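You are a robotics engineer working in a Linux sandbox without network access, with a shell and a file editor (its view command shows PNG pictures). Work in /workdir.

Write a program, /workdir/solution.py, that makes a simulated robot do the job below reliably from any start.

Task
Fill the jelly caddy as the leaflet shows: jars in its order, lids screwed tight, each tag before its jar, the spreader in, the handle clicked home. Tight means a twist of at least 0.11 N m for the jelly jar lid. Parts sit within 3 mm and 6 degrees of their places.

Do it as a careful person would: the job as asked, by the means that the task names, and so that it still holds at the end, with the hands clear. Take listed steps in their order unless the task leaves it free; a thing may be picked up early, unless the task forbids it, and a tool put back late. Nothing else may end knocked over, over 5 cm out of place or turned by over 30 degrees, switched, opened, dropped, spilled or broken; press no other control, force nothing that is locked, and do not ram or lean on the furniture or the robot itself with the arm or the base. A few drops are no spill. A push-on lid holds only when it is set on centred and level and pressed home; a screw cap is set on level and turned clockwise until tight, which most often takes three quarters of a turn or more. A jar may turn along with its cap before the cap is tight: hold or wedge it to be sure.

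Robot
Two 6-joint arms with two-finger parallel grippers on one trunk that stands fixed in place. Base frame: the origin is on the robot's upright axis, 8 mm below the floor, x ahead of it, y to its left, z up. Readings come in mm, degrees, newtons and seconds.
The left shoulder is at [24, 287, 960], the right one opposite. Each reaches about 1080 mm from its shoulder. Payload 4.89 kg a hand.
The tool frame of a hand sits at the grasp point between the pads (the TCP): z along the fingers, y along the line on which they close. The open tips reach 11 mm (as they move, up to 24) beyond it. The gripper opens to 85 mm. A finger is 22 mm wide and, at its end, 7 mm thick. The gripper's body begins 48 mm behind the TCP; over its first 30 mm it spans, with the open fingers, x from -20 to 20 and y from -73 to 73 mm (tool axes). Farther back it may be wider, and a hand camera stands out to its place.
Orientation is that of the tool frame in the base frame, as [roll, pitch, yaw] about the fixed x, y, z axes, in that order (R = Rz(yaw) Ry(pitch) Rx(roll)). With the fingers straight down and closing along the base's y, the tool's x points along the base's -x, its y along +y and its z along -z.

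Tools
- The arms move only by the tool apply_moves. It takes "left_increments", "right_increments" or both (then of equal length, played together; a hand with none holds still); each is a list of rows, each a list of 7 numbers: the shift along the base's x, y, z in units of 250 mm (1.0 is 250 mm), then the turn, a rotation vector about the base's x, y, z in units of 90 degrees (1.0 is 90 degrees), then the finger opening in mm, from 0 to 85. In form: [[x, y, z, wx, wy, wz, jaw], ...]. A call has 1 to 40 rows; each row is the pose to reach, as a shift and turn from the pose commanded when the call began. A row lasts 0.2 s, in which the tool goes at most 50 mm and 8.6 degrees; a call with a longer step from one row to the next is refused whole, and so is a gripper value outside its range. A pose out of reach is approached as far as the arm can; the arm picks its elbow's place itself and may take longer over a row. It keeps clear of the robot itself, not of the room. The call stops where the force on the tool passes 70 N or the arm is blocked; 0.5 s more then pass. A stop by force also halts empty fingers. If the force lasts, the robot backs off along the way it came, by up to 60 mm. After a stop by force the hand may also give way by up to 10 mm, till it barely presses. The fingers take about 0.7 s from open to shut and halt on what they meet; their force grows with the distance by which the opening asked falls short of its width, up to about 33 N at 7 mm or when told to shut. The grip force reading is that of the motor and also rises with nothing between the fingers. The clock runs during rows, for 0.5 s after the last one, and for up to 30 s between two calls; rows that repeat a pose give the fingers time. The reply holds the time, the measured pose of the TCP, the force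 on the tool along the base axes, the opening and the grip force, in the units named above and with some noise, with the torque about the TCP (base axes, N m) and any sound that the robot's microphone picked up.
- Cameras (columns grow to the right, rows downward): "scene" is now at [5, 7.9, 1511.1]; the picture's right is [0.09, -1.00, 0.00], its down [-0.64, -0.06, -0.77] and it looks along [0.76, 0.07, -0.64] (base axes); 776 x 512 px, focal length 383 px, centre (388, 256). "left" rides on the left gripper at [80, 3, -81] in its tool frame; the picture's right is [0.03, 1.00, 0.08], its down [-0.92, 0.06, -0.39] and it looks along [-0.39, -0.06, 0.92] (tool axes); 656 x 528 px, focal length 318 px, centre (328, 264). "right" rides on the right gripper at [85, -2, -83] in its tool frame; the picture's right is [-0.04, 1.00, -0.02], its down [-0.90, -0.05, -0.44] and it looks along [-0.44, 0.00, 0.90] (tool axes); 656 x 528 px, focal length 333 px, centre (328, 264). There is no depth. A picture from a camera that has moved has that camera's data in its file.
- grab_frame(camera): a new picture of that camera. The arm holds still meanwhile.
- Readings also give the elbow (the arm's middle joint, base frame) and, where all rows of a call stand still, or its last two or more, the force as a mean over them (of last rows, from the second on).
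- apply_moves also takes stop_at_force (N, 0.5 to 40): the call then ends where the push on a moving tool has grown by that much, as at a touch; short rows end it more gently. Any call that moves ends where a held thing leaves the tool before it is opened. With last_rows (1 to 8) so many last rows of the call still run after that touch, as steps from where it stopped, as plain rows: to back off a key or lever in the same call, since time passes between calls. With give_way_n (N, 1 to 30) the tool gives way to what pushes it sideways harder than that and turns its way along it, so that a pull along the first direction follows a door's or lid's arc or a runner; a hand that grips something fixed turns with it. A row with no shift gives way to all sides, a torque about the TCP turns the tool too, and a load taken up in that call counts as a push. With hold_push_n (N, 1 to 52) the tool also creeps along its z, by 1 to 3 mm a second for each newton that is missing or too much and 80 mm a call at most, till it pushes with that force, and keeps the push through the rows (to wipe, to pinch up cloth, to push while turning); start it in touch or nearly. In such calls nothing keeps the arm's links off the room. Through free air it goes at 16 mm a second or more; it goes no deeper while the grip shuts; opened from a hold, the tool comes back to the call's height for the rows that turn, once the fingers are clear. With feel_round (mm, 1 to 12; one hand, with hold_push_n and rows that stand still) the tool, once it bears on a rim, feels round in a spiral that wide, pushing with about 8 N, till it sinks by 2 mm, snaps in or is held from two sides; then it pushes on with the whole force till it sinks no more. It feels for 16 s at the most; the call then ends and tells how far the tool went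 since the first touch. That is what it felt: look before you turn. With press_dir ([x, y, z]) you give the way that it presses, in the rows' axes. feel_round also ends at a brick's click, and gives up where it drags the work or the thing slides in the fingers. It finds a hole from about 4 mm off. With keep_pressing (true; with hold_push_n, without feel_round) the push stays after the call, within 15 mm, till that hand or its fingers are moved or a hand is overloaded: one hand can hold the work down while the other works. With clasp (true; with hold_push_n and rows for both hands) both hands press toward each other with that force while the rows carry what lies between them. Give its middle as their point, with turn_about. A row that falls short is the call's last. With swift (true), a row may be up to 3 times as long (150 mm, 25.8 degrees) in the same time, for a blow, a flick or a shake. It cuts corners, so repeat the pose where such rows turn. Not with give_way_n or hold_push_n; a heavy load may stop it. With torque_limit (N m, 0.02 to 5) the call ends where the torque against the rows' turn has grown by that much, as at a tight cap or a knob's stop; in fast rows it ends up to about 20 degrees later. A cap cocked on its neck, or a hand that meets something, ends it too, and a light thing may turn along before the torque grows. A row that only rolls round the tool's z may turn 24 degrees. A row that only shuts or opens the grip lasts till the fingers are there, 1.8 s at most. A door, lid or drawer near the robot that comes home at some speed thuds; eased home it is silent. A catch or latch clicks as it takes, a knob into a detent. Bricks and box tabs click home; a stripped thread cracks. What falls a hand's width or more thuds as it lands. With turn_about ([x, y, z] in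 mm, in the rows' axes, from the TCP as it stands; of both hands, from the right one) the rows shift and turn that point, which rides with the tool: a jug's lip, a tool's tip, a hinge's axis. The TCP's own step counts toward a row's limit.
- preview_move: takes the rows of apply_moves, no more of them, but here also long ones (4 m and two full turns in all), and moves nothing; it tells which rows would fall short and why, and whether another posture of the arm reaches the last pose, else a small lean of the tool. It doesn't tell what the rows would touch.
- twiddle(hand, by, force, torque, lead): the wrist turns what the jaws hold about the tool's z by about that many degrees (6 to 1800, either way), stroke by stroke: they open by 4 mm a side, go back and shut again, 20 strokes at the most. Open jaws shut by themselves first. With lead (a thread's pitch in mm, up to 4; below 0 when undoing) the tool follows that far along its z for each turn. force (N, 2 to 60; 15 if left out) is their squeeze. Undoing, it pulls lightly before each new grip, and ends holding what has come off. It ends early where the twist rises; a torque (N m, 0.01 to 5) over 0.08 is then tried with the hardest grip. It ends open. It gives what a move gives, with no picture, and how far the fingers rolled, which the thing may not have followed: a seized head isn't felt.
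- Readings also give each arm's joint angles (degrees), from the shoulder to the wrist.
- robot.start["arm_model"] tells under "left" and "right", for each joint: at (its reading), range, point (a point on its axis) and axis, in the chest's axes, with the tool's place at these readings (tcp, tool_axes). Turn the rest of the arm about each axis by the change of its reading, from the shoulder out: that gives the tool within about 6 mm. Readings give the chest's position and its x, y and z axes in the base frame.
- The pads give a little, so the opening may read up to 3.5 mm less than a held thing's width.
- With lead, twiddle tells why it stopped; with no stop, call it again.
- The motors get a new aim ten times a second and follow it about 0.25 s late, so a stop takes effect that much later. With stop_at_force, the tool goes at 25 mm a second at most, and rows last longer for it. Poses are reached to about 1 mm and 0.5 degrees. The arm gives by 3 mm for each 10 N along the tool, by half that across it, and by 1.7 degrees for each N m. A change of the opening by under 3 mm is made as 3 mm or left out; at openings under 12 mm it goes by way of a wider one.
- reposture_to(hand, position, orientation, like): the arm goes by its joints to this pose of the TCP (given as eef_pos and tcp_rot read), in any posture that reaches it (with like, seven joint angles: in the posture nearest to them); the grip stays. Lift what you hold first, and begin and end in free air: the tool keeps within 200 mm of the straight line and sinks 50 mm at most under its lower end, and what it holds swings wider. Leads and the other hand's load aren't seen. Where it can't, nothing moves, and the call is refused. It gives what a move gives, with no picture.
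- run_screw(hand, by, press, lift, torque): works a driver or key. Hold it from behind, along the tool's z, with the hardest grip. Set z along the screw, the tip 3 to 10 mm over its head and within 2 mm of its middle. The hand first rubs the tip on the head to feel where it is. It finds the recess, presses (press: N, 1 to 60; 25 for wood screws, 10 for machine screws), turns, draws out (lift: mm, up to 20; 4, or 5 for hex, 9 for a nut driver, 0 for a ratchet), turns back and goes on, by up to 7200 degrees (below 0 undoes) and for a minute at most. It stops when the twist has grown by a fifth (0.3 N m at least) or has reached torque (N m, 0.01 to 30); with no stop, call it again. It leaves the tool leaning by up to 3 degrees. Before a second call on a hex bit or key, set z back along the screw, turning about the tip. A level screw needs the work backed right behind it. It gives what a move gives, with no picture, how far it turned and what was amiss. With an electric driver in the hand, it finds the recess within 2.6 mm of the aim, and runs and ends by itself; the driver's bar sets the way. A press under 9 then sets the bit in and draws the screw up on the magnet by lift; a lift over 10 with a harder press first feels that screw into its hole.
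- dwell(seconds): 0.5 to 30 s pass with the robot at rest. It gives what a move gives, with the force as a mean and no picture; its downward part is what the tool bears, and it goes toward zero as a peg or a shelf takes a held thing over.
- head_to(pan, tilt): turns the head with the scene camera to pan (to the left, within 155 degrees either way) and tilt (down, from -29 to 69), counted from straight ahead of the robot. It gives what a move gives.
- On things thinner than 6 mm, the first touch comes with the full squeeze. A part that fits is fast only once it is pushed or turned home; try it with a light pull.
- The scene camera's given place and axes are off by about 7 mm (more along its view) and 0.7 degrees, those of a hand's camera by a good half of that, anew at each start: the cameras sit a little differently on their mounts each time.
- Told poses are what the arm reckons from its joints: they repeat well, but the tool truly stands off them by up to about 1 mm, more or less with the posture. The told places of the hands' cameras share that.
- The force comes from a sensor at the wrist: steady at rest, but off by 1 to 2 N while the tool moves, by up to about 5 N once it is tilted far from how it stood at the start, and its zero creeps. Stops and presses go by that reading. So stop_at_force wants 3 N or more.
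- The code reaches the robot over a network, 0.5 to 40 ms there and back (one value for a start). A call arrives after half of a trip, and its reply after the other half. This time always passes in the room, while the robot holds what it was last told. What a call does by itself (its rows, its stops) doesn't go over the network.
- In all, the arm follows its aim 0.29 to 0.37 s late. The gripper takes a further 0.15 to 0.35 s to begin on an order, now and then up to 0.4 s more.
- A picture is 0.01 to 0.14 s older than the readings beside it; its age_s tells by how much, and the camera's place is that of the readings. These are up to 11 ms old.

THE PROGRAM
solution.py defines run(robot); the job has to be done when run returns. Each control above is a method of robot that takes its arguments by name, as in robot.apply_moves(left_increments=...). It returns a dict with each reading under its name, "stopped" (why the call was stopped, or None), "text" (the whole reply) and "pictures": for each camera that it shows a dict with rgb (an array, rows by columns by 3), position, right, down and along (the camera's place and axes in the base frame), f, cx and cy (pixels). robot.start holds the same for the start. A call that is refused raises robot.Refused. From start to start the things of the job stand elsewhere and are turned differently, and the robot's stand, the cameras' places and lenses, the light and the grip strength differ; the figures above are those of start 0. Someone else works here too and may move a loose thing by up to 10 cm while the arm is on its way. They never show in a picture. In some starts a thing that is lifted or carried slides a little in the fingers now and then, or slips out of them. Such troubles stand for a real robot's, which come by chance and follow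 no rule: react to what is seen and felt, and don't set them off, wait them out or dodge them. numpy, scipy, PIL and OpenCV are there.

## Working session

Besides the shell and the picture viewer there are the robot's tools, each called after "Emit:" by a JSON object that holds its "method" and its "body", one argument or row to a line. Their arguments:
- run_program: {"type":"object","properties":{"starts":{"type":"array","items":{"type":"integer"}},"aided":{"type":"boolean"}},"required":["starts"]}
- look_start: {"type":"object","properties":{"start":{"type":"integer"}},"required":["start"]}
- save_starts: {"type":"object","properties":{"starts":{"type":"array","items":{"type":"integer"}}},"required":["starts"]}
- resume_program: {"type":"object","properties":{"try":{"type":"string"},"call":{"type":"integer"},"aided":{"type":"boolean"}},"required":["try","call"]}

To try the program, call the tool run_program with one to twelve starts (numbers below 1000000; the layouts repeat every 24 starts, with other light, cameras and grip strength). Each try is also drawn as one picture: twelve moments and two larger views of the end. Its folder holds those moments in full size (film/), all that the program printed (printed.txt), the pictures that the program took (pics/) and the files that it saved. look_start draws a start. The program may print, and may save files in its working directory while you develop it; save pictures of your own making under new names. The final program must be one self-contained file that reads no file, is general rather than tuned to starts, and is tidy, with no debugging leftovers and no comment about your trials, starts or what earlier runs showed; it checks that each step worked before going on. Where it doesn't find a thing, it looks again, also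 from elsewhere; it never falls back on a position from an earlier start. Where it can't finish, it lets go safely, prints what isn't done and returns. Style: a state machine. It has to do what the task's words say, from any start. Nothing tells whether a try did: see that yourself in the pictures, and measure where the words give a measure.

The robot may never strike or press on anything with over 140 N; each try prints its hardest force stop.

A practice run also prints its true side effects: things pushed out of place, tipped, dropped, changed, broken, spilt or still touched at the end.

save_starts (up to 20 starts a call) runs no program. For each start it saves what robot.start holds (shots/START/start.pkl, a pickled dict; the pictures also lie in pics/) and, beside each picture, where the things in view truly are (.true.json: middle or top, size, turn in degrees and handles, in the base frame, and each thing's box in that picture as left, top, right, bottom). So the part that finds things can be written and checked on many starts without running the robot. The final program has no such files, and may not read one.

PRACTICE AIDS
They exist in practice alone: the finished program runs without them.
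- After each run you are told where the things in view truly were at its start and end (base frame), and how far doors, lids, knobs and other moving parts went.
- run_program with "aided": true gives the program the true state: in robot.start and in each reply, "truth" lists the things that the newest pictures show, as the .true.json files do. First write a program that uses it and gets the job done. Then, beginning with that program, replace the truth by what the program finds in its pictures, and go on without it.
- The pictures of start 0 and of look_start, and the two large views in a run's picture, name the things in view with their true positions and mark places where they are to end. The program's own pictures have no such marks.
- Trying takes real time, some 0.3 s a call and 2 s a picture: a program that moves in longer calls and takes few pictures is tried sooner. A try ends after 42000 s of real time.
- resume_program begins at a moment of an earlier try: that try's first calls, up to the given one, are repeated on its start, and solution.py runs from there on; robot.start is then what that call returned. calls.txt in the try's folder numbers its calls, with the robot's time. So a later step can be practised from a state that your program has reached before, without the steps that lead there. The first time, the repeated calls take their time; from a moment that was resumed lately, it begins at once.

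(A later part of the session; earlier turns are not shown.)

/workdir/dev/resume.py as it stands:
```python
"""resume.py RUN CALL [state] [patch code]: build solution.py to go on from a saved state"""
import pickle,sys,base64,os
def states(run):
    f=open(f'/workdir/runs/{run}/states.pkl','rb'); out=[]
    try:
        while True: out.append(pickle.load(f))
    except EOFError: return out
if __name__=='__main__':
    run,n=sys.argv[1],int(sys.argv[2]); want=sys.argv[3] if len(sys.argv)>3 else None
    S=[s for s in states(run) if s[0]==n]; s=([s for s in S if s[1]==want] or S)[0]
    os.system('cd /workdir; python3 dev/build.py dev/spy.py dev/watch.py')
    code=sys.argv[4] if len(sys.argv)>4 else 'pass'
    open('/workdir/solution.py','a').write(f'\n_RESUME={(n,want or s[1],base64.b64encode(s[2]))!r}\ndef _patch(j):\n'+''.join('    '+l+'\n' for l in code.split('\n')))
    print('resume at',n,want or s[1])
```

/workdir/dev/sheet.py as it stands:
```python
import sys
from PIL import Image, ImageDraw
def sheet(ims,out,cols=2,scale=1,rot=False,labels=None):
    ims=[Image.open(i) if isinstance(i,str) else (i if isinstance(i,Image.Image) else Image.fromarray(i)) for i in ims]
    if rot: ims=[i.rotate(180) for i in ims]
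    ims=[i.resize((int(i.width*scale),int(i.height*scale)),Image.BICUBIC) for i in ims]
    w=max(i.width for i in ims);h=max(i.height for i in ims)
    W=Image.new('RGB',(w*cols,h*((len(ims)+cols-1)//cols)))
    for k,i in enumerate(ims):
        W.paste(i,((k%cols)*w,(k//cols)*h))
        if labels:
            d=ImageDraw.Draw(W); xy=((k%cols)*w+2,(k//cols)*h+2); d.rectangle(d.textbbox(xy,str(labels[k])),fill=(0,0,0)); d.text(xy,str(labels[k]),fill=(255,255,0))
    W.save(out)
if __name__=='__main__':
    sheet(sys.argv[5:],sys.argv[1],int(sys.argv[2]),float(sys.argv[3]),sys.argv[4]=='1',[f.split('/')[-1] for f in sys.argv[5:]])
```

```bash
cd /workdir && cat src/70_job.py
```

```text
# ---------------------------------------------------------------- the job

STEPS = ("tag", "jar", "lid", "spreader", "handle")
BINDING_TORQUE, TIGHT_TORQUE = 0.06, 0.165
LEAST_TURN, MOST_TURN, TIGHTENING_TURN = 150, 1200, 60
MOST_MOVES, MOST_TROUBLES = 50, 16
# Sideways offsets with which a part is offered to its seat, one after the other.
OFFERS = np.r_[[(0, 0), (0, 0)], polygon(0.9, 6), polygon(1.8, 10)]
# Where a hand looks over the table from: x, distance to its own side, tilt and wrist angle.
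SURVEY_STATIONS = ((520, 130, -5, 0), (740, 130, -10, 0), (800, 130, 20, 0), (930, 40, 25, 150),
                   (930, 380, 25, 150), (820, 450, 20, 0), (740, 450, -10, 0), (520, 450, -5, 0))


def thread(tool, angle, step=8.0):
    """Tool poses that follow a lid's thread through an angle."""
    angles = np.linspace(0, angle, int(np.ceil(abs(angle) / step)) + 1)[1:]
    return [tool @ shift(z=THREAD_PITCH * part / 360) @ turn(z=part) for part in angles]


def close_looks(arm, point):
    """Poses from which an arm's camera sees a point from near by and from all sides."""
    over = arm.drawn_in(arm.pointing(point + (0, 50 * arm.sign, 175)), 5)
    return [arm.rolled(over, 0), arm.rolled(over, -125), arm.rolled(over, 125),
            arm.pointing(point + (-40, 170 * arm.sign, 180), -75 * arm.sign, 28),
            arm.pointing(point + (-130, 0, 170), 0, 30),
            arm.pointing(point + (-60, 60 * arm.sign, 175), 0, -20)]


class State(Enum):
    FIND_CADDY = auto()
    CALIBRATE = auto()
    READ_LEAFLET = auto()
    SURVEY = auto()
    CHOOSE = auto()
    OVERLOOK = auto()
    APPROACH = auto()
    GRASP = auto()
    CARRY = auto()
    SET_DOWN = auto()
    ALIGN = auto()
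    INSERT = auto()
    SCREW = auto()
    TIGHTEN = auto()
    LET_GO = auto()
    PRESS = auto()
    RECOVER = auto()
    FINISH = auto()


class Job:
    """The state machine. Each state has a method of its name that returns the next state."""

    def __init__(self, robot):
        self.robot = robot
        self.arms = [Arm(robot, "right"), Arm(robot, "left")]
        self.caddy, self.leaflet = Thing("caddy", np.eye(4)), Thing("leaflet", np.eye(4))
        self.bench = None
        self.seats = []
        self.seat = None  # the seat that is being filled
        self.move = None  # the pick and place that is under way
        self.hold = None  # the held part's pose in the tool frame
        self.doubt = None  # a spot that needs a close look before the work goes on
        self.checked = False  # whether nothing was touched since the last survey
        self.idle_twist = 0.0  # what the wrist reads when it twists nothing
        self.moves = self.offers = self.troubles = 0

    def run(self, state):
        while state:
            try:
                state = getattr(self, state.name.lower())()
            except (Trouble, self.robot.Refused) as trouble:
                print(f"{state.name}: {trouble}")
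                self.troubles += 1
                state = {State.FINISH: None, State.RECOVER: State.FINISH}.get(state, State.RECOVER)

    # ------------------------------------------------------------ moving about

    def other(self, arm):
        return self.arms[arm is self.arms[0]]

    def go(self, arm, goal):
        goal = arm.drawn_in(goal, 1)
        arm.follow(Planner(self.bench).route(arm, goal) if self.bench
                   else arm.line(arm.aim, goal, 35))

    def park(self, arm):
        rest = arm.pointing((430, 700 * arm.sign, 1080))
        if apart(arm.pose, rest)[0] > 10:
            self.go(arm, rest)
        arm.jaw = WIDE_OPEN

    def travel(self, arm, goal):
        """Take an arm to a goal, with the other one out of its way."""
        self.park(self.other(arm))
        self.go(arm, goal)

    def look_from(self, arm, pose):
        self.travel(arm, pose)
        return arm.look()

    def elsewhere(self):
        """A shift that makes the looks after each trouble new ones."""
        dice = np.random.default_rng(self.troubles)
        return dice.uniform((-50, -50, 0), (20, 50, 30)) * (self.troubles > 0)

    # ------------------------------------------------------------ getting to know the table

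    def find_caddy(self):
        self.bench = None
        for arm in self.arms:
            self.park(arm)
            arm.mount[:] = np.eye(4)
        self.robot.head_to(pan=float(self.elsewhere()[1] / 3), tilt=40.0)
        views = [View(self.robot.grab_frame(camera="scene")["pictures"]["scene"], np.eye(4))]
        height = ROUGH_TABLE_HEIGHT + self.elsewhere()[1] / 2
        self.caddy = Thing("caddy", shift(z=height))
        poses = candidates(self.caddy, views, WORK_AREA, height + CADDY_TOP, 4, [])
        if best_of(self.caddy, poses, views, [(15, 15, 15, 0, 0, 3)]) < GOOD_FIT:
            raise Trouble("the caddy is not to be seen")
        poses = [shift(x, y, height) @ turn(z=-90)
                 for x, y in product(range(900, 1201, 100), range(-500, 501, 100))]
        scopes = [(80, 80, 0, 0, 0, 25), (20, 20, 15, 0, 0, 6)]
        if best_of(self.leaflet, poses, views, scopes) < GOOD_FIT:
            raise Trouble("the leaflet is not to be seen")
        return State.CALIBRATE

    def calibrate(self):
        caddy = self.caddy
        top = np.r_[caddy.middle[:2], ROUGH_TABLE_HEIGHT + CADDY_TOP] + self.elsewhere() / 2
        views = [self.look_from(arm, pose) for arm in self.arms for pose in close_looks(arm, top)]
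        for seen in (views[:1], views[::3]):
            for _ in range(2):
                look_alikes = [shift(*caddy.outward((PITCH * k, 0, 0))) @ turn(z=yaw)
                               for k in (-1, 0, 1) for yaw in yaw_of(caddy.pose) + np.r_[0, 180]]
                best_of(caddy, look_alikes, seen, [(30, 30, 35, 0, 0, 4), (8, 8, 12, 0.7, 0.7, 1)])
            agreement = min(Calibration(caddy, [arm.mount for arm in self.arms]).run(views))
        if agreement < GOOD_FIT:
            raise Trouble("the views of the caddy do not agree")
        self.bench = Bench(caddy, self.leaflet)
        return State.READ_LEAFLET

    def read_leaflet(self):
        leaflet, readings = self.leaflet, []
        leaflet.pose[2, 3] = self.bench.table
        for arm, distance in zip(self.arms, (380, 300)):
            point = leaflet.outward(carry(LEAFLET_FACE, (0, 170, 0))) + self.elsewhere() / 2
            view = self.look_from(arm, arm.watching(point, yaw_of(leaflet.pose) + 90, 45, distance))
            scopes = [(50, 35, 0, 0, 0, 6), (10, 10, 0, 0, 0, 2)]
            if best_of(leaflet, [leaflet.pose], [view], scopes) > GOOD_FIT:
                readings += [read_row(leaflet, view, row) for row in (DRAWN_TAGS, DRAWN_JARS)]
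        order = max(filter(None, readings), key=readings.count, default=None)
        if not order or readings.count(order) < 2:
            raise Trouble("the leaflet could not be read")
        print("The leaflet shows:", ", ".join(order))
        self.seats = [Seat(kind, spot, order[k] if KINDS[kind].count > 1 else "",
                           fastened=kind not in ("lid", "handle"))
                      for kind in STEPS for k, spot in enumerate(KINDS[kind].seats)]
        return State.SURVEY

    def survey(self):
        bench, planner, views = self.bench, Planner(self.bench), []
        for arm in sorted(self.arms, key=lambda arm: -arm.pose[0, 3]):
            if arm.jaw < WIDE_OPEN:
                self.park(arm)
            poses = [arm.pointing((x, y * arm.sign, bench.table + 270), 0, tilt)
                     for x, y, tilt, _ in SURVEY_STATIONS]
            poses = [arm.rolled(pose, roll * arm.sign) if roll else pose
                     for pose, (*_, roll) in zip(poses, SURVEY_STATIONS)]
            if self.doubt is not None:
                poses += close_looks(arm, np.r_[self.doubt[:2], bench.table + 30])
            for pose in poses:
                pose = arm.drawn_in(shift(*self.elsewhere()) @ pose, 5)
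                if arm.reaches(pose) and planner.gap(arm, pose, WIDE_OPEN) > 20:
                    with suppress(Trouble, self.robot.Refused):
                        views.append(self.look_from(arm, pose))
        if len(views) < len(SURVEY_STATIONS):
            raise Trouble("the arms could not look over the table")
        bench.take_stock(views)
        if bench.missing():
            raise Trouble("not all found: " + ", ".join(bench.missing()))
        self.doubt, self.checked = None, True
        return State.CHOOSE

    # ------------------------------------------------------------ choosing what to do

    def undone(self):
        return [seat for seat in self.seats if not (seat.fastened and self.bench.occupant(seat))]

    def choose(self):
        undone = self.undone()
        if not undone and not self.checked:
            self.doubt = self.caddy.middle
        if self.doubt is not None:
            return State.SURVEY
        if not undone or self.moves == MOST_MOVES:
            return State.FINISH
        self.checked, self.moves, self.offers = False, self.moves + 1, 0
        if undone[0].kind == "handle" and self.bench.occupant(undone[0]):
            self.seat = undone[0]
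            return State.PRESS
        for self.seat, self.move in self.ways_on(undone):
            if self.move:
                return State.OVERLOOK
        raise Trouble(f"no grasp brings {undone[0]} to its seat")

    def ways_on(self, undone):
        """Seats and moves that would bring the current step on, the most direct first."""
        bench, arms = self.bench, self.arms
        seated = [bench.occupant(seat) for seat in self.seats]
        pairs = [(seat, thing) for seat, thing in product(undone, bench.things)
                 if thing is bench.occupant(seat)
                 or (seat.takes(thing) and thing not in seated and not bench.occupant(seat))]
        pairs.sort(key=lambda pair: apart(bench.caddy.frame(*pair[0].spot), pair[1].pose)[0])
        due = [(seat, thing) for seat, thing in pairs if seat.kind == undone[0].kind]
        direct = (Planner(bench, thing).move_to_seat(arms, seat) for seat, thing in due)
        for move in sorted(islice(filter(None, direct), len(HUES)), key=lambda move: move.cost):
            yield move.seat, move
        hindered = [pair for pair in due if not Planner(bench, pair[1]).unhindered(arms, pair[0])]
        for seat, thing in due:
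            if (seat, thing) not in hindered:
                yield seat, Planner(bench, thing).move_to_stopover(arms, seat)
        for seat, thing in hindered:
            for part, its_seat in {part: seat for seat, part in pairs if part is not thing}.items():
                yield its_seat, Planner(bench, part).move_aside(arms, its_seat, thing, seat)

    # ------------------------------------------------------------ picking and placing

    def overlook(self):
        """See that all still stands as known between the part and its goal."""
        move = self.move
        between = (move.thing.pose + move.goal)[:3, 3] / 2
        self.bench.check(self.look_from(move.arm, move.arm.watching(between, 0, 10, 380)))
        return State.APPROACH

    def approach(self):
        arm, thing, grasp = self.move.arm, self.move.thing, self.move.grasp
        arm.jaw = grasp.opening
        view = self.look_from(arm, thing.pose @ grasp.pose @ shift(z=-BACK))
        scope = {"lid": (5, 5, 0, 0, 0, 0), "handle": (3, 3, 0, 0, 0, 0.5)}
        if not self.bench.track(thing, [view], scope.get(thing.kind, (4, 4, 0, 0, 0, 3))):
            raise Trouble(f"{thing} is no longer where it was")
        self.bench.check(view)
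        return State.GRASP

    def grasp(self):
        arm, thing, grasp, seat = self.move.arm, self.move.thing, self.move.grasp, self.seat
        goal = thing.pose @ grasp.pose
        if not arm.move(goal @ shift(z=-5), 4, stop_at_force=7):
            arm.steer(goal, 1.5, stop_at_force=7)
        if apart(arm.pose, goal)[0] > 2.5:
            raise Trouble(f"the hand met something on its way to {thing}")
        arm.grip(0)
        if not self.grips():
            raise Trouble(f"the fingers missed {thing}")
        if seat.turned and thing is self.bench.occupant(seat):
            return State.SCREW
        self.hold = inverse(arm.pose) @ thing.pose
        self.hold[1, 3] = inverse(grasp.pose)[1, 3]
        self.bench.remove(thing)
        for listener in self.arms:
            listener.heard.clear()
        return State.CARRY

    def grips(self):
        return self.move.arm.jaw == 0 and abs(self.move.arm.opening - self.move.grasp.width) < 3.7

    def check_grip(self):
        if not self.grips():
            raise Trouble(f"{self.move.thing} slipped out of the fingers")

    def carry(self):
        arm, thing = self.move.arm, self.move.thing
        self.park(self.other(arm))
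        if arm.move(shift(z=RISE) @ arm.aim, 5, stop_at_force=15):
            raise Trouble(f"{thing} could not be lifted: {arm.reply['stopped']}")
        self.check_grip()
        planner = Planner(self.bench, thing)
        hover = arm.drawn_in(shift(z=RISE) @ self.move.goal @ inverse(self.hold))
        arm.follow(planner.low_route(arm, hover, self.hold) or planner.route(arm, hover, self.hold))
        self.check_grip()
        return State.ALIGN if self.move.seat else State.SET_DOWN

    def measure_hold(self, views):
        """See how the part sits in the fingers, as it may have slid in them."""
        arm, thing = self.move.arm, self.move.thing
        self.check_grip()
        pads = arm.pose @ shift(z=tip_length(arm.opening) - 8)
        spin = 6 if thing.kind == "handle" else 0.7
        for scope in ((5, 1, 5, spin, 6, 0.7), (14, 1, 14, 3 * spin, 30, 2)):
            thing.pose = arm.pose @ self.hold
            support = fit(thing, views, scope, self.bench.things, pads)
            if support > 0.6:
                break
        if support < POOR_FIT:
            raise Trouble(f"{thing} does not sit in the fingers as it should")
        self.hold = inverse(arm.pose) @ thing.pose

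    def placing(self):
        """The tool pose that brings the held part to its goal; a round one keeps its heading."""
        goal, thing = self.move.goal, self.move.thing
        if thing.kind == "lid":
            goal = goal @ turn(z=yaw_of(inverse(goal) @ thing.pose))
        return goal @ inverse(self.hold)

    def set_down(self):
        arm = self.move.arm
        self.measure_hold([arm.look()])
        goal = self.placing()
        if not arm.steer(shift(z=4) @ goal, 4, stop_at_force=5):
            arm.steer(shift(z=-5) @ goal, 0.6, stop_at_force=3)
        return State.LET_GO

    def align(self):
        arm, thing, caddy, bench = self.move.arm, self.move.thing, self.caddy, self.bench
        heading, view = yaw_of(inverse(caddy.pose) @ self.move.goal), arm.look()
        thing.pose = arm.pose @ self.hold
        seen = self.see_caddy(view, (8, 8, 1, 0, 0, 3))
        if seen is None:
            raise Trouble("the caddy is no longer where it was")
        caddy.move_to(seen)
        self.move.goal = caddy.frame(*self.seat.spot) @ turn(z=heading)
        self.measure_hold([view, *self.side_views()])
        caddy.move_to(shift(z=bench.table - seen[2, 3]) @ seen)
        return State.INSERT

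    def see_caddy(self, view, scope):
        """The caddy's pose as one view shows it behind the held part, if it does."""
        caddy, before = self.caddy, self.caddy.pose
        support = fit(caddy, [view], scope, [*self.bench.things, self.move.thing], grow=2)
        seen = caddy.pose if support > GOOD_FIT else None
        caddy.move_to(before)
        return seen

    def side_views(self):
        """The free hand's view of the held part, set right by the caddy, if it can get one."""
        worker, witness = self.move.arm, self.other(self.move.arm)
        lookout = Planner(self.bench, self.move.thing).lookout(witness, worker, self.seat)
        if lookout is None:
            return []
        with suppress(Trouble, self.robot.Refused):
            self.go(witness, lookout)
        view = witness.look(worker)
        self.park(witness)
        seen = self.see_caddy(view, (3, 3, 2, 0, 0, 0.5))
        if seen is None:
            return []
        view.told = self.caddy.pose @ inverse(seen) @ view.told
        return [view]

    def insert(self):
        arm, thing, depth = self.move.arm, self.move.thing, KINDS[self.seat.kind].depth
        goal = shift(*OFFERS[self.offers]) @ self.placing()
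        creep, touch = (0.6, 3.5) if thing.kind == "lid" else (1, 5)
        for height, step, force in ((depth + 8, 4, 5), (depth + 5, 2, 5), (depth + 2.5, 2, 5),
                                    (-4, creep, touch)):
            if arm.steer(shift(z=height) @ goal, step, stop_at_force=force):
                break
        if self.offers % 2 and thing.kind != "lid" and arm.pose[2, 3] - goal[2, 3] > depth - 3:
            arm.play([arm.aim] * 3, hold_push_n=8, feel_round=2.5, press_dir=[0, 0, -1])
        self.check_grip()
        if arm.pose[2, 3] - goal[2, 3] < 2.2:
            self.seat.turned = 0.0
            self.seat.fastened = thing.kind not in ("lid", "handle")
            return State.SCREW if thing.kind == "lid" else State.LET_GO
        self.offers += 1
        arm.move(shift(z=goal[2, 3] + depth + 11 - arm.aim[2, 3]) @ arm.aim, 4)
        if self.offers == len(OFFERS):
            raise Trouble(f"{thing} does not go into its seat")
        return State.ALIGN

    def release(self):
        """Open the fingers, with the part at its goal."""
        move = self.move
        sunk = THREAD_PITCH * min(self.seat.turned / 360, 1) if move.seat else 0
        move.thing.pose, self.hold = move.goal @ shift(z=-sunk), None
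        self.bench.add(move.thing)
        move.arm.grip(move.grasp.release)

    def let_go(self):
        arm, thing = self.move.arm, self.move.thing
        self.release()
        arm.move(arm.aim @ shift(z=-BACK))
        if not self.bench.confirm(thing, [arm.look()]):
            raise Trouble(f"{thing} did not stay where it was put")
        self.move = None
        return State.CHOOSE

    # ------------------------------------------------------------ fastening

    def screw(self):
        """Take a new, upright grip on the lid and turn it by a stroke, or until it binds."""
        arm, lid = self.move.arm, self.move.thing
        self.release()
        arm.steer(arm.rolled(lid.pose @ self.move.grasp.pose, 1 - ROLL_LIMIT))
        roll, self.idle_twist = arm.roll, arm.torque[2]
        arm.grip(0)
        self.check_grip()
        binds = arm.play(thread(arm.aim, ROLL_LIMIT - TIGHTENING_TURN - roll),
                         hold_push_n=5, torque_limit=BINDING_TORQUE)
        self.seat.turned += arm.roll - roll
        if self.seat.turned > MOST_TURN:
            self.seat.turned = 0.0
            raise Trouble(f"{self.seat} does not take the thread")
        return State.TIGHTEN if binds else State.SCREW

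    def tighten(self):
        """Turn on in small steps, reading the twist at rest after each."""
        arm, seat, twists = self.move.arm, self.seat, [0.0]
        for pose in thread(arm.aim, TIGHTENING_TURN, step=2.5):
            arm.play([pose, pose])
            seat.turned += 2.5
            twists.append(arm.torque[2] - self.idle_twist)
            if np.mean(twists[-2:]) > TIGHT_TORQUE:
                break
        else:
            return State.SCREW
        if seat.turned < LEAST_TURN:
            arm.play(thread(arm.aim, -seat.turned))
            seat.turned = 0.0
            raise Trouble(f"{seat} was cocked")
        seat.fastened = True
        return State.LET_GO

    def press(self):
        """Push the handle down with shut fingers until it is heard to snap in."""
        bar = self.bench.occupant(self.seat).outward((0, 0, BAR_HEIGHT))
        yaw, reach = yaw_of(self.caddy.pose) + 90, BAR_RADIUS + tip_length(0)
        options = [(arm, shift(z=20) @ arm.pointing(bar, yaw, tilt) @ shift(z=-reach))
                   for tilt, arm in product((0, 10, 20, 30), self.arms)]
        options = [(arm, over) for arm, over in options if arm.reaches(over, 2)]
        if not options:
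            raise Trouble("the handle is out of reach")
        arm, over = options[0]
        arm.grip(0)
        self.travel(arm, over)
        if arm.move(shift(z=-28) @ over, 2, stop_at_force=6):
            for force in (25, 35, 50):
                arm.play([arm.aim] * 12, hold_push_n=force, press_dir=[0, 0, -1])
                self.seat.fastened = any(listener.heard for listener in self.arms)
                if self.seat.fastened:
                    break
        arm.move(shift(z=40) @ arm.pose)
        if not self.seat.fastened:
            raise Trouble("the handle did not click home")
        return State.CHOOSE

    # ------------------------------------------------------------ troubles and the end

    def recover(self):
        """Put down what is still held and draw the hand back, then look again."""
        move = self.move
        if move:
            arm, first_trouble = move.arm, self.doubt is None
            self.doubt = arm.pose[:3, 3]
            arm.play([arm.aim] * 5)
            if self.hold is not None and arm.opening > 1.5:
                move.grasp = replace(move.grasp, pose=inverse(self.hold))
                move.goal = Planner(self.bench, move.thing).place_to_leave(arm, move.grasp)
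                move.seat = None
                if first_trouble and self.grips() and move.goal is not None:
                    return State.CARRY
                arm.move(shift(z=self.bench.table - arm.aim[2, 3]) @ arm.aim, 2, stop_at_force=4)
            self.move = self.hold = None
            arm.grip(min(WIDE_OPEN, max(arm.jaw, arm.opening + 8 * (arm.jaw == 0))))
            arm.move(arm.aim @ shift(z=-BACK))
        if self.troubles > MOST_TROUBLES:
            return State.FINISH
        return State.SURVEY if self.seats else State.FIND_CADDY

    def finish(self):
        if not self.seats:
            print("Not done: no part is in the caddy.")
        elif self.undone():
            print("Not done:", ", ".join(map(str, self.undone())))
        else:
            print("The caddy is filled.")
        for arm in self.arms:
            self.park(arm)


def run(robot):
    Job(robot).run(State.FIND_CADDY)
```

```bash
cd /workdir && cat dev/drop.py dev/lg.sh dev/near.py; for r in 96 100 99; do echo "=== $r"; bash dev/lg.sh 019_start$r | grep -E "TROUBLE|XX|END|DROP|drop" | cut -c1-220 | tail -22; done; ls runs | tail -12
```

```text
_D = dict(left=None, dice=None, count=0)
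_P = dict(tag=.2, jar=.2, lid=.35, spreader=.8, handle=.7)
MOST_TROUBLES = 40; _IMPATIENCE = 9
def _carry(self, _f=Job.carry):
    if _D['dice'] is None: _D['dice'] = np.random.default_rng(int(abs(self.caddy.pose[0, 3]) * 1000))
    d = _D['dice']; _D['left'] = int(d.choice([d.integers(3, 8), d.integers(8, 36)], p=[.25,.75])) if d.random() < _P[self.move.thing.kind] and _D.get('last') != str(self.move.thing) else None
    _D['job'] = self
    try: return _f(self)
    finally: _D['left'] = None
Job.carry = _carry
def _play(self, poses, _f=Arm.play, **k):
    if _D['left'] is None or self is not _D['job'].move.arm: return _f(self, poses, **k)
    if len(poses) < _D['left']:
        _D['left'] -= len(poses); return _f(self, poses, **k)
    n, _D['left'] = _D['left'], None
    _f(self, poses[:n], **k); log('XX DROP', _D['job'].move.thing, self.pose[:3, 3]); _D['last'] = str(_D['job'].move.thing)
    self.grip(self.opening + 7); self.grip(0); self.reply['stopped'] = 'injected drop'
    return 'injected drop'
Arm.play = _play
sed -E 's/(left|right) joints allow[^]]*\]//g; s/; the commanded pose is now the measured one//; s/ \((left|right) hand\)//; s/  +/ /g; s/\[ /[/g; s/ \]/]/g' /workdir/runs/$1/out.txt
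"""near.py RUN:x,y,z ... crops of the last survey round a point"""
from tools import *
ims=[]
for a in sys.argv[1:]:
    run,p,*n=a.split(':'); p=np.array(eval(p),float); S=states(run)
    n=[s[0] for s in S if s[1]=='survey' and (not n or s[0]>=int(n[0]))][0 if n else -1]; end=[s[0] for s in S if s[0]>n][0]
    J,views=job_at(run,n,'survey'); t=Thing('lid',shift(*p))
    ims+=[overlay(v,[],2,128,p) for v in closest_views(t,views(n,end),5)]
sheet(ims,'v/a.png',5)
=== 96
XX DROP the lemon tag [710.5 -226.8 807.8]
!! TROUBLE carry 119 Trouble('the right arm did not arrive: injected drop')
XX DROP the grape jar [810.5 130.5 838.2]
!! TROUBLE carry 253 Trouble('the left arm did not arrive: injected drop')
!! TROUBLE carry 406 Trouble('the left arm did not arrive: stopped in row 9: the held thing left the tool')
XX DROP the lid [854.4 -413.3 778.4]
!! TROUBLE carry 585 Trouble('the right arm did not arrive: injected drop')
XX DROP the spreader [885.3 -263.9 846.4]
!! TROUBLE carry 788 Trouble('the right arm did not arrive: injected drop')
XX DROP the handle [832.1 2.6 911.9]
!! TROUBLE carry 882 Trouble('the left arm did not arrive: injected drop')
!! TROUBLE survey 943 Trouble('not all found: handle')
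!! TROUBLE survey 1000 Trouble('not all found: handle')
!! TROUBLE survey 1057 Trouble('not all found: handle')
!! TROUBLE survey 1114 Trouble('not all found: handle')
END 1115 troubles 46 cpu 659
=== 100
!! TROUBLE carry 76 Trouble('the peach tag could not be lifted: stopped in row 6: the held thing left the tool')
XX DROP the cherry tag [856.4 -243.7 796.3]
!! TROUBLE carry 149 Trouble('the right arm did not arrive: injected drop')
!! TROUBLE carry 260 Trouble('the right arm did not arrive: stopped in row 9: the held thing left the tool')
XX DROP the mint tag [857.4 -180.7 792.9]
!! TROUBLE carry 353 Trouble('the right arm did not arrive: injected drop')
!! TROUBLE approach 512 Trouble('the peach jar is no longer where it was')
XX DROP the cherry jar [722.6 133.2 821.3]
!! TROUBLE carry 585 Trouble('the left arm did not arrive: injected drop')
XX DROP the lid [732.7 144.5 830.9]
!! TROUBLE carry 776 Trouble('the left arm did not arrive: injected drop')
XX DROP the spreader [773.2 -358. 858.1]
!! TROUBLE carry 1060 Trouble('the right arm did not arrive: injected drop')
XX DROP the handle [789.9 -4.2 897.6]
!! TROUBLE carry 1155 Trouble('the left arm did not arrive: injected drop')
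!! TROUBLE survey 1216 Trouble('not all found: handle')
!! TROUBLE survey 1273 Trouble('not all found: handle')
!! TROUBLE survey 1330 Trouble('not all found: handle')
!! TROUBLE survey 1387 Trouble('not all found: handle')
END 1388 troubles 49 cpu 888
=== 99
XX DROP the grape tag [733.8 -474.5 790.4]
!! TROUBLE carry 120 Trouble('the right arm did not arrive: injected drop')
!! TROUBLE let_go 128 Trouble('the grape tag did not stay where it was put')
!! TROUBLE survey 189 Trouble('not all found: tag')
!! TROUBLE choose 286 Trouble('no grasp brings the grape tag to its seat')
!! TROUBLE choose 320 Trouble('no grasp brings the grape tag to its seat')
!! TROUBLE choose 353 Trouble('no grasp brings the grape tag to its seat')
END 354 troubles 42 cpu 216
015_start80
016_start74
017_start50
018_start72
019_start100
019_start101
019_start78
019_start81
019_start82
019_start83
019_start96
019_start99
```

```bash
cd /workdir && export OMP_NUM_THREADS=1 && cat dev/tools.py; python3 dev/near.py 019_start96:830,0,760 019_start100:790,0,760 019_start99:665,-263,722 2>&1 | tail -3; ls runs/019_start96 runs/019_start96/film
```

```text
import pickle,sys,glob
sys.path.insert(0,'/workdir/dev')
from sol import *
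import sol
from sheet import sheet
np.set_printoptions(precision=2,suppress=True,linewidth=170)
def tool_of(rd,side):
    T=np.eye(4); T[:3,3]=rd[side+'_eef_pos']; T[:3,:3]=Rotation.from_euler('xyz',rd[side+'_tcp_rot'],degrees=True).as_matrix(); return T
def overlay(view,things,zoom=3,size=None,centre=None,others=(),grow=1):
    im=np.clip(view.rgb,0,255).astype(np.uint8); o=np.zeros(2)
    if size:
        c=np.round(view.project(things[0].middle if centre is None else centre)); size=(size,size) if np.isscalar(size) else size
        o=c-np.array(size)//2; im=cv2.warpAffine(im,np.float32([[1,0,-o[0]],[0,1,-o[1]]]),size)
    im=cv2.resize(im,None,fx=zoom,fy=zoom,interpolation=cv2.INTER_CUBIC)
    for t in things:
        for p in Trace(t,view,2,[x for x in others if x is not t],grow).pixels:
            q=np.round((p-o+.5)*zoom-.5).astype(int)
            if 0<=q[0]<im.shape[1] and 0<=q[1]<im.shape[0]: im[q[1]:q[1]+1+(zoom>2.5),q[0]:q[0]+1+(zoom>2.5)]=(0,255,255)
    return im[::-1,::-1].copy() if view.hands else im
FLAVOURS=tuple(HUES)
KIND={'jar':'jar','lid':'lid','tag':'tag','caddy':'caddy','spreader':'spreader','handle':'handle','holder':'holder'}
def from_truth(t,s):
    return Thing(KIND[t['name'].split()[-1]],shift(*t['centre'][:2],t['foot_top_z'][0])@turn(z=t['yaw']),s,t['name'].split()[0] if t['name'].split()[0] in FLAVOURS else '')
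from PIL import Image
def load(d):
    """records of a run made under Spy, with rgb from its pics folder"""
    d=d if d.startswith('/') else '/workdir/runs/'+d
    f=open(d+'/pics.pkl','rb'); start=pickle.load(f); R=[]
    try:
        while True: R.append(pickle.load(f))
    except EOFError: pass
    files=[p for p in sorted(glob.glob(d+'/pics/*.png'),key=lambda p:int(p.split('/')[-1].split('_')[0]))]
    for r,p in zip(R,files[-len(R):]): 
        assert p.endswith(r['side']+'.png'); r['file']=p
    return start,R
def view_of(r,mounts):
    s=r['side']; p=dict(r['pictures'][s],rgb=np.array(Image.open(r['file']).convert('RGB')))
    v=View(p,mounts[s]) if s=='scene' else View(p,mounts[s],[(tool_of(r["read"],s),finger_solids(round(r["read"][s+"_gripper_width"])))])
    v.rec=r; return v
def truths(R):
    out={}
    for r in R:
        for t in r['truth'] or []: out[(t['name'],tuple(np.round(np.array(t['centre'])/3)))]=t
    return list(out.values())
S8=(24,1,2,3,28,5,6,7,8,9,10,11)
def calibrated(s,tags=('survey','cal')):
    st,R=load(f'008_start{s}'); M,pose,sc=pickle.load(open(f'/workdir/runs/008_start{s}/cal.pkl','rb'))
    return [view_of(r,M) for r in R if r['tag'] in tags],Thing('caddy',pose,sc),view_of(R[0],M),truths(R)
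def fake_arms(st):
    class R: pass
    R.start=dict(st); R.start['pictures']={k:dict(p,rgb=np.zeros((8,8,3))) for k,p in st['pictures'].items()}
    return [Arm(R,'right'),Arm(R,'left')]
def bench_at(run,n):
    d=pickle.load(open(f'/workdir/runs/{run}/bench{n}.pkl','rb')); T=[Thing(*t) for t in d['things']]
    B=Bench([t for t in T if t.kind=='caddy'][0],[t for t in T if t.kind=='leaflet'][0]); B.table=d['table']; B.clutter=d['clutter']; B.ground=d['ground']
    for t in sorted(T,key=lambda t:t.kind!='holder'):
        if t.kind not in('caddy','leaflet'): B.add(t)
    st,R=load(run); M=dict(d['mounts'],scene=np.eye(4))
    return B,[view_of(r,M) for r in [r for r in R if r['n']<=n and r['tag']=='survey'][-12:]],st,R,M
def spy_fit(kind,least=.3):
    f0=sol.fit; t0=sol.tint_of
    def f1(t,*a,**k):
        r=f0(t,*a,**k)
        if t.kind==kind and r>least: print('  ',t.kind,t.middle.round(),round(lean_of(t.pose)),round(r,2))
        return r
    def t1(t,*a):
        r=t0(t,*a)
        if t.kind==kind: print('    tint',t.middle.round(),hue_of(r).round(),np.linalg.norm(r).round(2))
        return r
    sol.fit=f1; sol.tint_of=t1
import zlib
from resume import states
def job_at(run,n,name=None):
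    """the job as saved at (or first after) call n, and a function for its views"""
    s=[s for s in states(run) if s[0]>=n and name in(None,s[1])][0]; J=pickle.loads(zlib.decompress(s[2])); J.n=s[0]
    st,R=load(run); M=dict({a.side:a.mount for a in J.arms},scene=np.eye(4))
    return J,lambda lo,hi,tags=None:[view_of(r,M) for r in R if lo<=r['n']<=hi and (not tags or r['tag'] in tags)]
runs/019_start96:
calls.txt
f0072_approach_tag.jpg
f0081_align_tag.jpg
f0088_let_go_tag.jpg
f0092_approach_tag.jpg
f0101_align_tag.jpg
f0108_let_go_tag.jpg
f0112_approach_tag.jpg
f0185_approach_tag.jpg
f0194_align_tag.jpg
f0201_let_go_tag.jpg
f0205_approach_tag.jpg
f0214_align_tag.jpg
f0221_let_go_tag.jpg
f0225_approach_tag.jpg
f0234_align_tag.jpg
f0241_let_go_tag.jpg
f0246_approach_jar.jpg
f0319_approach_jar.jpg
f0329_align_jar.jpg
f0336_let_go_jar.jpg
f0340_approach_jar.jpg
f0349_align_jar.jpg
f0356_let_go_jar.jpg
f0360_approach_jar.jpg
f0369_align_jar.jpg
f0376_let_go_jar.jpg
f0380_approach_jar.jpg
f0390_align_jar.jpg
f0397_let_go_jar.jpg
f0401_approach_jar.jpg
f0471_approach_jar.jpg
f0477_set_down_jar.jpg
f0482_let_go_jar.jpg
f0487_approach_jar.jpg
f0496_align_jar.jpg
f0503_let_go_jar.jpg
f0508_approach_lid.jpg
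f0517_align_lid.jpg
f0538_let_go_lid.jpg
f0543_approach_lid.jpg
f0552_align_lid.jpg
f0573_let_go_lid.jpg
f0578_approach_lid.jpg
f0651_approach_lid.jpg
f0660_align_lid.jpg
f0681_let_go_lid.jpg
f0685_approach_lid.jpg
f0694_align_lid.jpg
f0703_align_lid.jpg
f0725_let_go_lid.jpg
f0730_approach_lid.jpg
f0737_set_down_lid.jpg
f0742_let_go_lid.jpg
f0746_approach_lid.jpg
f0755_align_lid.jpg
f0776_let_go_lid.jpg
f0781_approach_spreader.jpg
f0854_approach_spreader.jpg
f0863_align_spreader.jpg
f0870_let_go_spreader.jpg
f0875_approach_handle.jpg
film
film.png
out.txt
pics
pics.pkl
printed.txt
solution.py
states.pkl

runs/019_start96/film:
00_0s.png
01_59s.png
02_140s.png
03_254s.png
04_396s.png
05_650s.png
06_1030s.png
07_1274s.png
08_1575s.png
09_1945s.png
10_2398s.png
11_2918s.png
```

```bash
cd /workdir && bash dev/lg.sh 019_start99 | cut -c1-240 | sed -n 1,200p | grep -n -A40 "XX DROP" | head -90
```

```text
140:XX DROP the grape tag [733.8 -474.5 790.4]
141- 119 r [733.7 -474.6 790.5] r69 w12.1 F [-1.2 -0.1 0.5] T [-0.01 -0.18 0.] 
142- 120 r [733.7 -474.6 790.5] r69 w4.7 F [-1.3 0.1 0.4] T [-0.04 -0.2 0.] 
143-!! TROUBLE carry 120 Trouble('the right arm did not arrive: injected drop')
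144- RECOVER @120 t=339
145- 121 r [733.7 -474.6 790.5] r69 w4.7 F [-1.2 -0.3 0.3] T [0.01 -0.18 0.] 
146- CARRY @121 t=341
147- 122 r [733.8 -474.4 818.5] r69 w4.7 F [-0.7 -0.2 -0.2] T [0.01 -0.11 -0.02] 
148- 123 r [657.9 -269.1 792.4] r92 w4.7 F [-0.3 -0.3 0.6] T [0.03 -0.05 -0.01] 
149- SET_DOWN @123 t=347
150- fit the grape tag n=1 0.61 [-1.24 0.17 2.12 0.01 -0.61 0.33]
151- 125 r [658.8 -267. 775.6] r92 w4.7 F [-0.4 -0.6 1.3] T [0.08 -0.11 0.02] stopped in row 7: the force on the tool changed by as much as was asked; the commanded pose now lies on the row's line, as far along as the tool got
152- LET_GO @125 t=349
153- 126 r [658.6 -267. 775.6] r92 w12.9 F [-0.6 0. 1.5] T [-0.01 -0.08 0.02] 
154- 127 r [658.1 -267.1 840.5] r92 w12.9 F [-0.5 -0.1 -0.7] T [0. -0.09 -0.01] 
155- fit the grape tag n=1 0.05 [3.14 -1.06 -0.77 0.02 -0.04 -0.01]
156-!! TROUBLE let_go 128 Trouble('the grape tag did not stay where it was put')
157- RECOVER @128 t=353
158- 129 r [658.1 -267.1 840.3] r92 w12.9 F [-0.3 0.2 -0.7] T [-0.05 -0.06 -0.01] 
159- 130 r [658.1 -267.1 840.3] r92 w12.9 F [-0.7 0.1 -0.2] T [-0.03 -0.11 -0.01] 
160- 131 r [658. -266.5 905.8] r92 w12.9 F [-0.6 -0.1 0.] T [-0.01 -0.09 -0.01] 
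161- SURVEY @131 t=358
162- 132 r [430. -699.9 1080.4] r-54 w12.9 F [-0.2 0.2 -0.6] T [-0.04 -0.02 0.01] 
163- 133 r [488.6 -150. 1015.] r16 w85.0 F [-0.9 -1. 0.5] T [0.11 -0.15 -0.01] 
164- 135 r [708.2 -150.3 1014.1] r11 w85.0 F [-0.8 -0.3 0.5] T [0.02 -0.13 0.] 
165- 137 r [768.3 -150.6 1014.7] r11 w85.0 F [-0.7 0.1 0.4] T [-0.02 -0.09 -0.03] 
166- 139 r [898.4 -59.6 1014.8] r-151 w85.0 F [-0.7 -0.8 0.4] T [0.08 -0.08 0.02] 
167- 141 r [898.5 -400. 1014.5] r-152 w85.0 F [-0.4 0.1 0.4] T [-0.02 -0.03 -0.02] 
168- 143 r [788.1 -470.3 1014.2] r-15 w85.0 F [-0.3 0.4 0.7] T [-0.04 -0.02 -0.01] 
169- 145 r [708. -470.1 1014.6] r-15 w85.0 F [0.3 0.2 0.2] T [-0.05 0.03 0.] 
170- 147 r [488.3 -469.8 1013.9] r-24 w85.0 F [0. -0.3 0.1] T [0.02 0. 0.] 
171- 149 r [626.3 -337.4 949.6] r-2 w85.0 F [-0.7 -0.4 0.9] T [0.03 -0.11 0.01] 
172- 151 r [626.3 -337.1 949.5] r-127 w85.0 F [-1.3 -0.8 0.5] T [0.11 -0.19 0.] 
173- 153 r [626.2 -336.9 949.6] r123 w85.0 F [-0.2 -0.5 0.2] T [0.04 -0.02 0.] 
174- 155 r [586.8 -457. 954.3] r-109 w85.0 F [0.1 -0.7 1.1] T [0. 0.01 -0.01] 
175- 157 r [496.4 -287.9 945.2] r-0 w85.0 F [-0.4 -1.1 0.3] T [0.14 -0.05 0.06] 
176- 159 r [566.2 -347.5 949.8] r-6 w85.0 F [-0.8 0. 0.1] T [-0.04 -0.09 -0.01] 
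177- 161 r [430.2 -700.2 1080.2] r-54 w85.0 F [-0.7 0.3 -0.1] T [-0.06 -0.09 0.] 
178- 162 l [488.2 109.3 1014.8] r-20 w85.0 F [-0.1 0.5 0.3] T [-0.07 -0.01 0.] 
179- 164 l [708.3 109.5 1014.1] r-14 w85.0 F [0.4 0.1 0.4] T [-0.03 0.04 0.01] 
180- 166 l [768.4 109.9 1014.5] r-15 w85.0 F [-0.9 0.7 0.] T [-0.08 -0.17 -0.04] 
```

View /workdir/v/a.png

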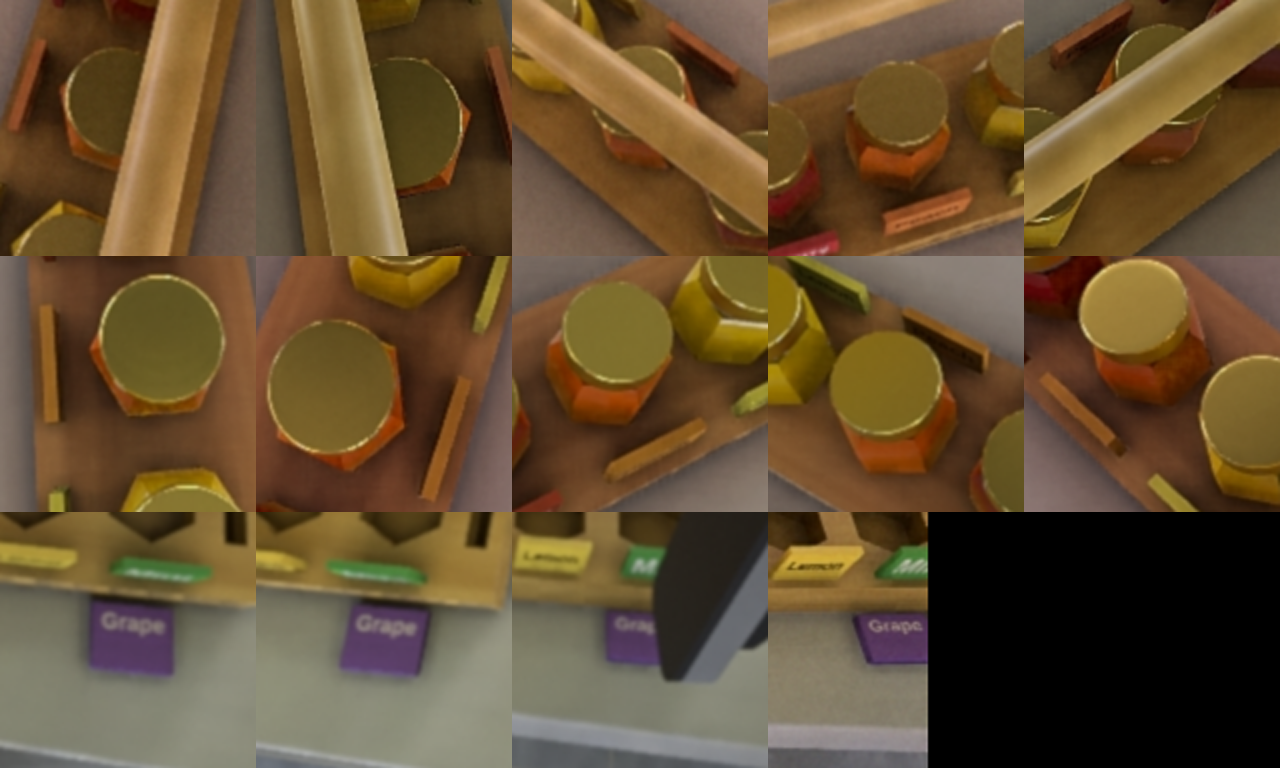

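```bash
cd /workdir && export OMP_NUM_THREADS=1 && cat dev/endview.py dev/y.py; python3 dev/endview.py 019_start96 019_start100 019_start99; ls -la v | tail -5; time python3 dev/y.py 019_start99 286 2>&1 | tail -20
```

```text
from tools import *
ims=[]
for run in sys.argv[1:]:
    J,views=job_at(run,0,'finish'); n=[s[0] for s in states(run) if s[1]=='survey'][-1]
    V=views(n,10**6); c=J.caddy
    front=lambda v:(v.inside(v.project(c.outward(c.shape.corners))).all())*5-c.inward(v.eye)[1]/np.linalg.norm(c.inward(v.eye))*2-np.linalg.norm(c.inward(v.eye))/300
    v=max(V,key=front); ims.append(overlay(v,[],1.6,(480,300),c.middle+[0,0,50]))
    if len(sys.argv)<4:
        v=views(0,10**6,['read_leaflet'])[-1]; ims.append(overlay(v,[],1.6,(480,300),J.leaflet.middle))
sheet(ims,'v/a.png',2)
from tools import *
import time
J,views=job_at(sys.argv[1],int(sys.argv[2]),'choose'); J.doubt=None; B=J.bench
for _ in range(3):
    if not J.undone() or B.occupant(J.undone()[0]): break
    t0=time.time(); J.choose(); m=J.move; print(J.n,m.thing,m.arm.side,round(m.cost),round(m.grasp.width),180-lean_of(m.thing.pose@m.grasp.pose),180-lean_of(m.goal@m.grasp.pose),m.goal[:3,3],lean_of(m.goal),time.time()-t0); m.thing.pose=m.goal; B.add(m.thing)
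-rw-r--r--  1 agent agent    8455 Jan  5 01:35 s7.png
-rw-r--r--  1 agent agent  198822 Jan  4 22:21 s8.png
-rw-r--r--  1 agent agent  216412 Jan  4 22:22 s9.png
-rw-r--r--  1 agent agent 3443134 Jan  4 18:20 sc0.png
-rw-r--r--  1 agent agent 3388135 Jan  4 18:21 sc1.png
Traceback (most recent call last):
  File "/workdir/dev/y.py", line 6, in <module>
    t0=time.time(); J.choose(); m=J.move; print(J.n,m.thing,m.arm.side,round(m.cost),round(m.grasp.width),180-lean_of(m.thing.pose@m.grasp.pose),180-lean_of(m.goal@m.grasp.pose),m.goal[:3,3],lean_of(m.goal),time.time()-t0); m.thing.pose=m.goal; B.add(m.thing)
                    ~~~~~~~~^^
  File "/workdir/dev/sol.py", line 1834, in choose
    raise Trouble(f"no grasp brings {undone[0]} to its seat")
sol.Trouble: no grasp brings the grape tag to its seat
real	0m13.435s
user	0m13.372s
sys	0m0.064s
```

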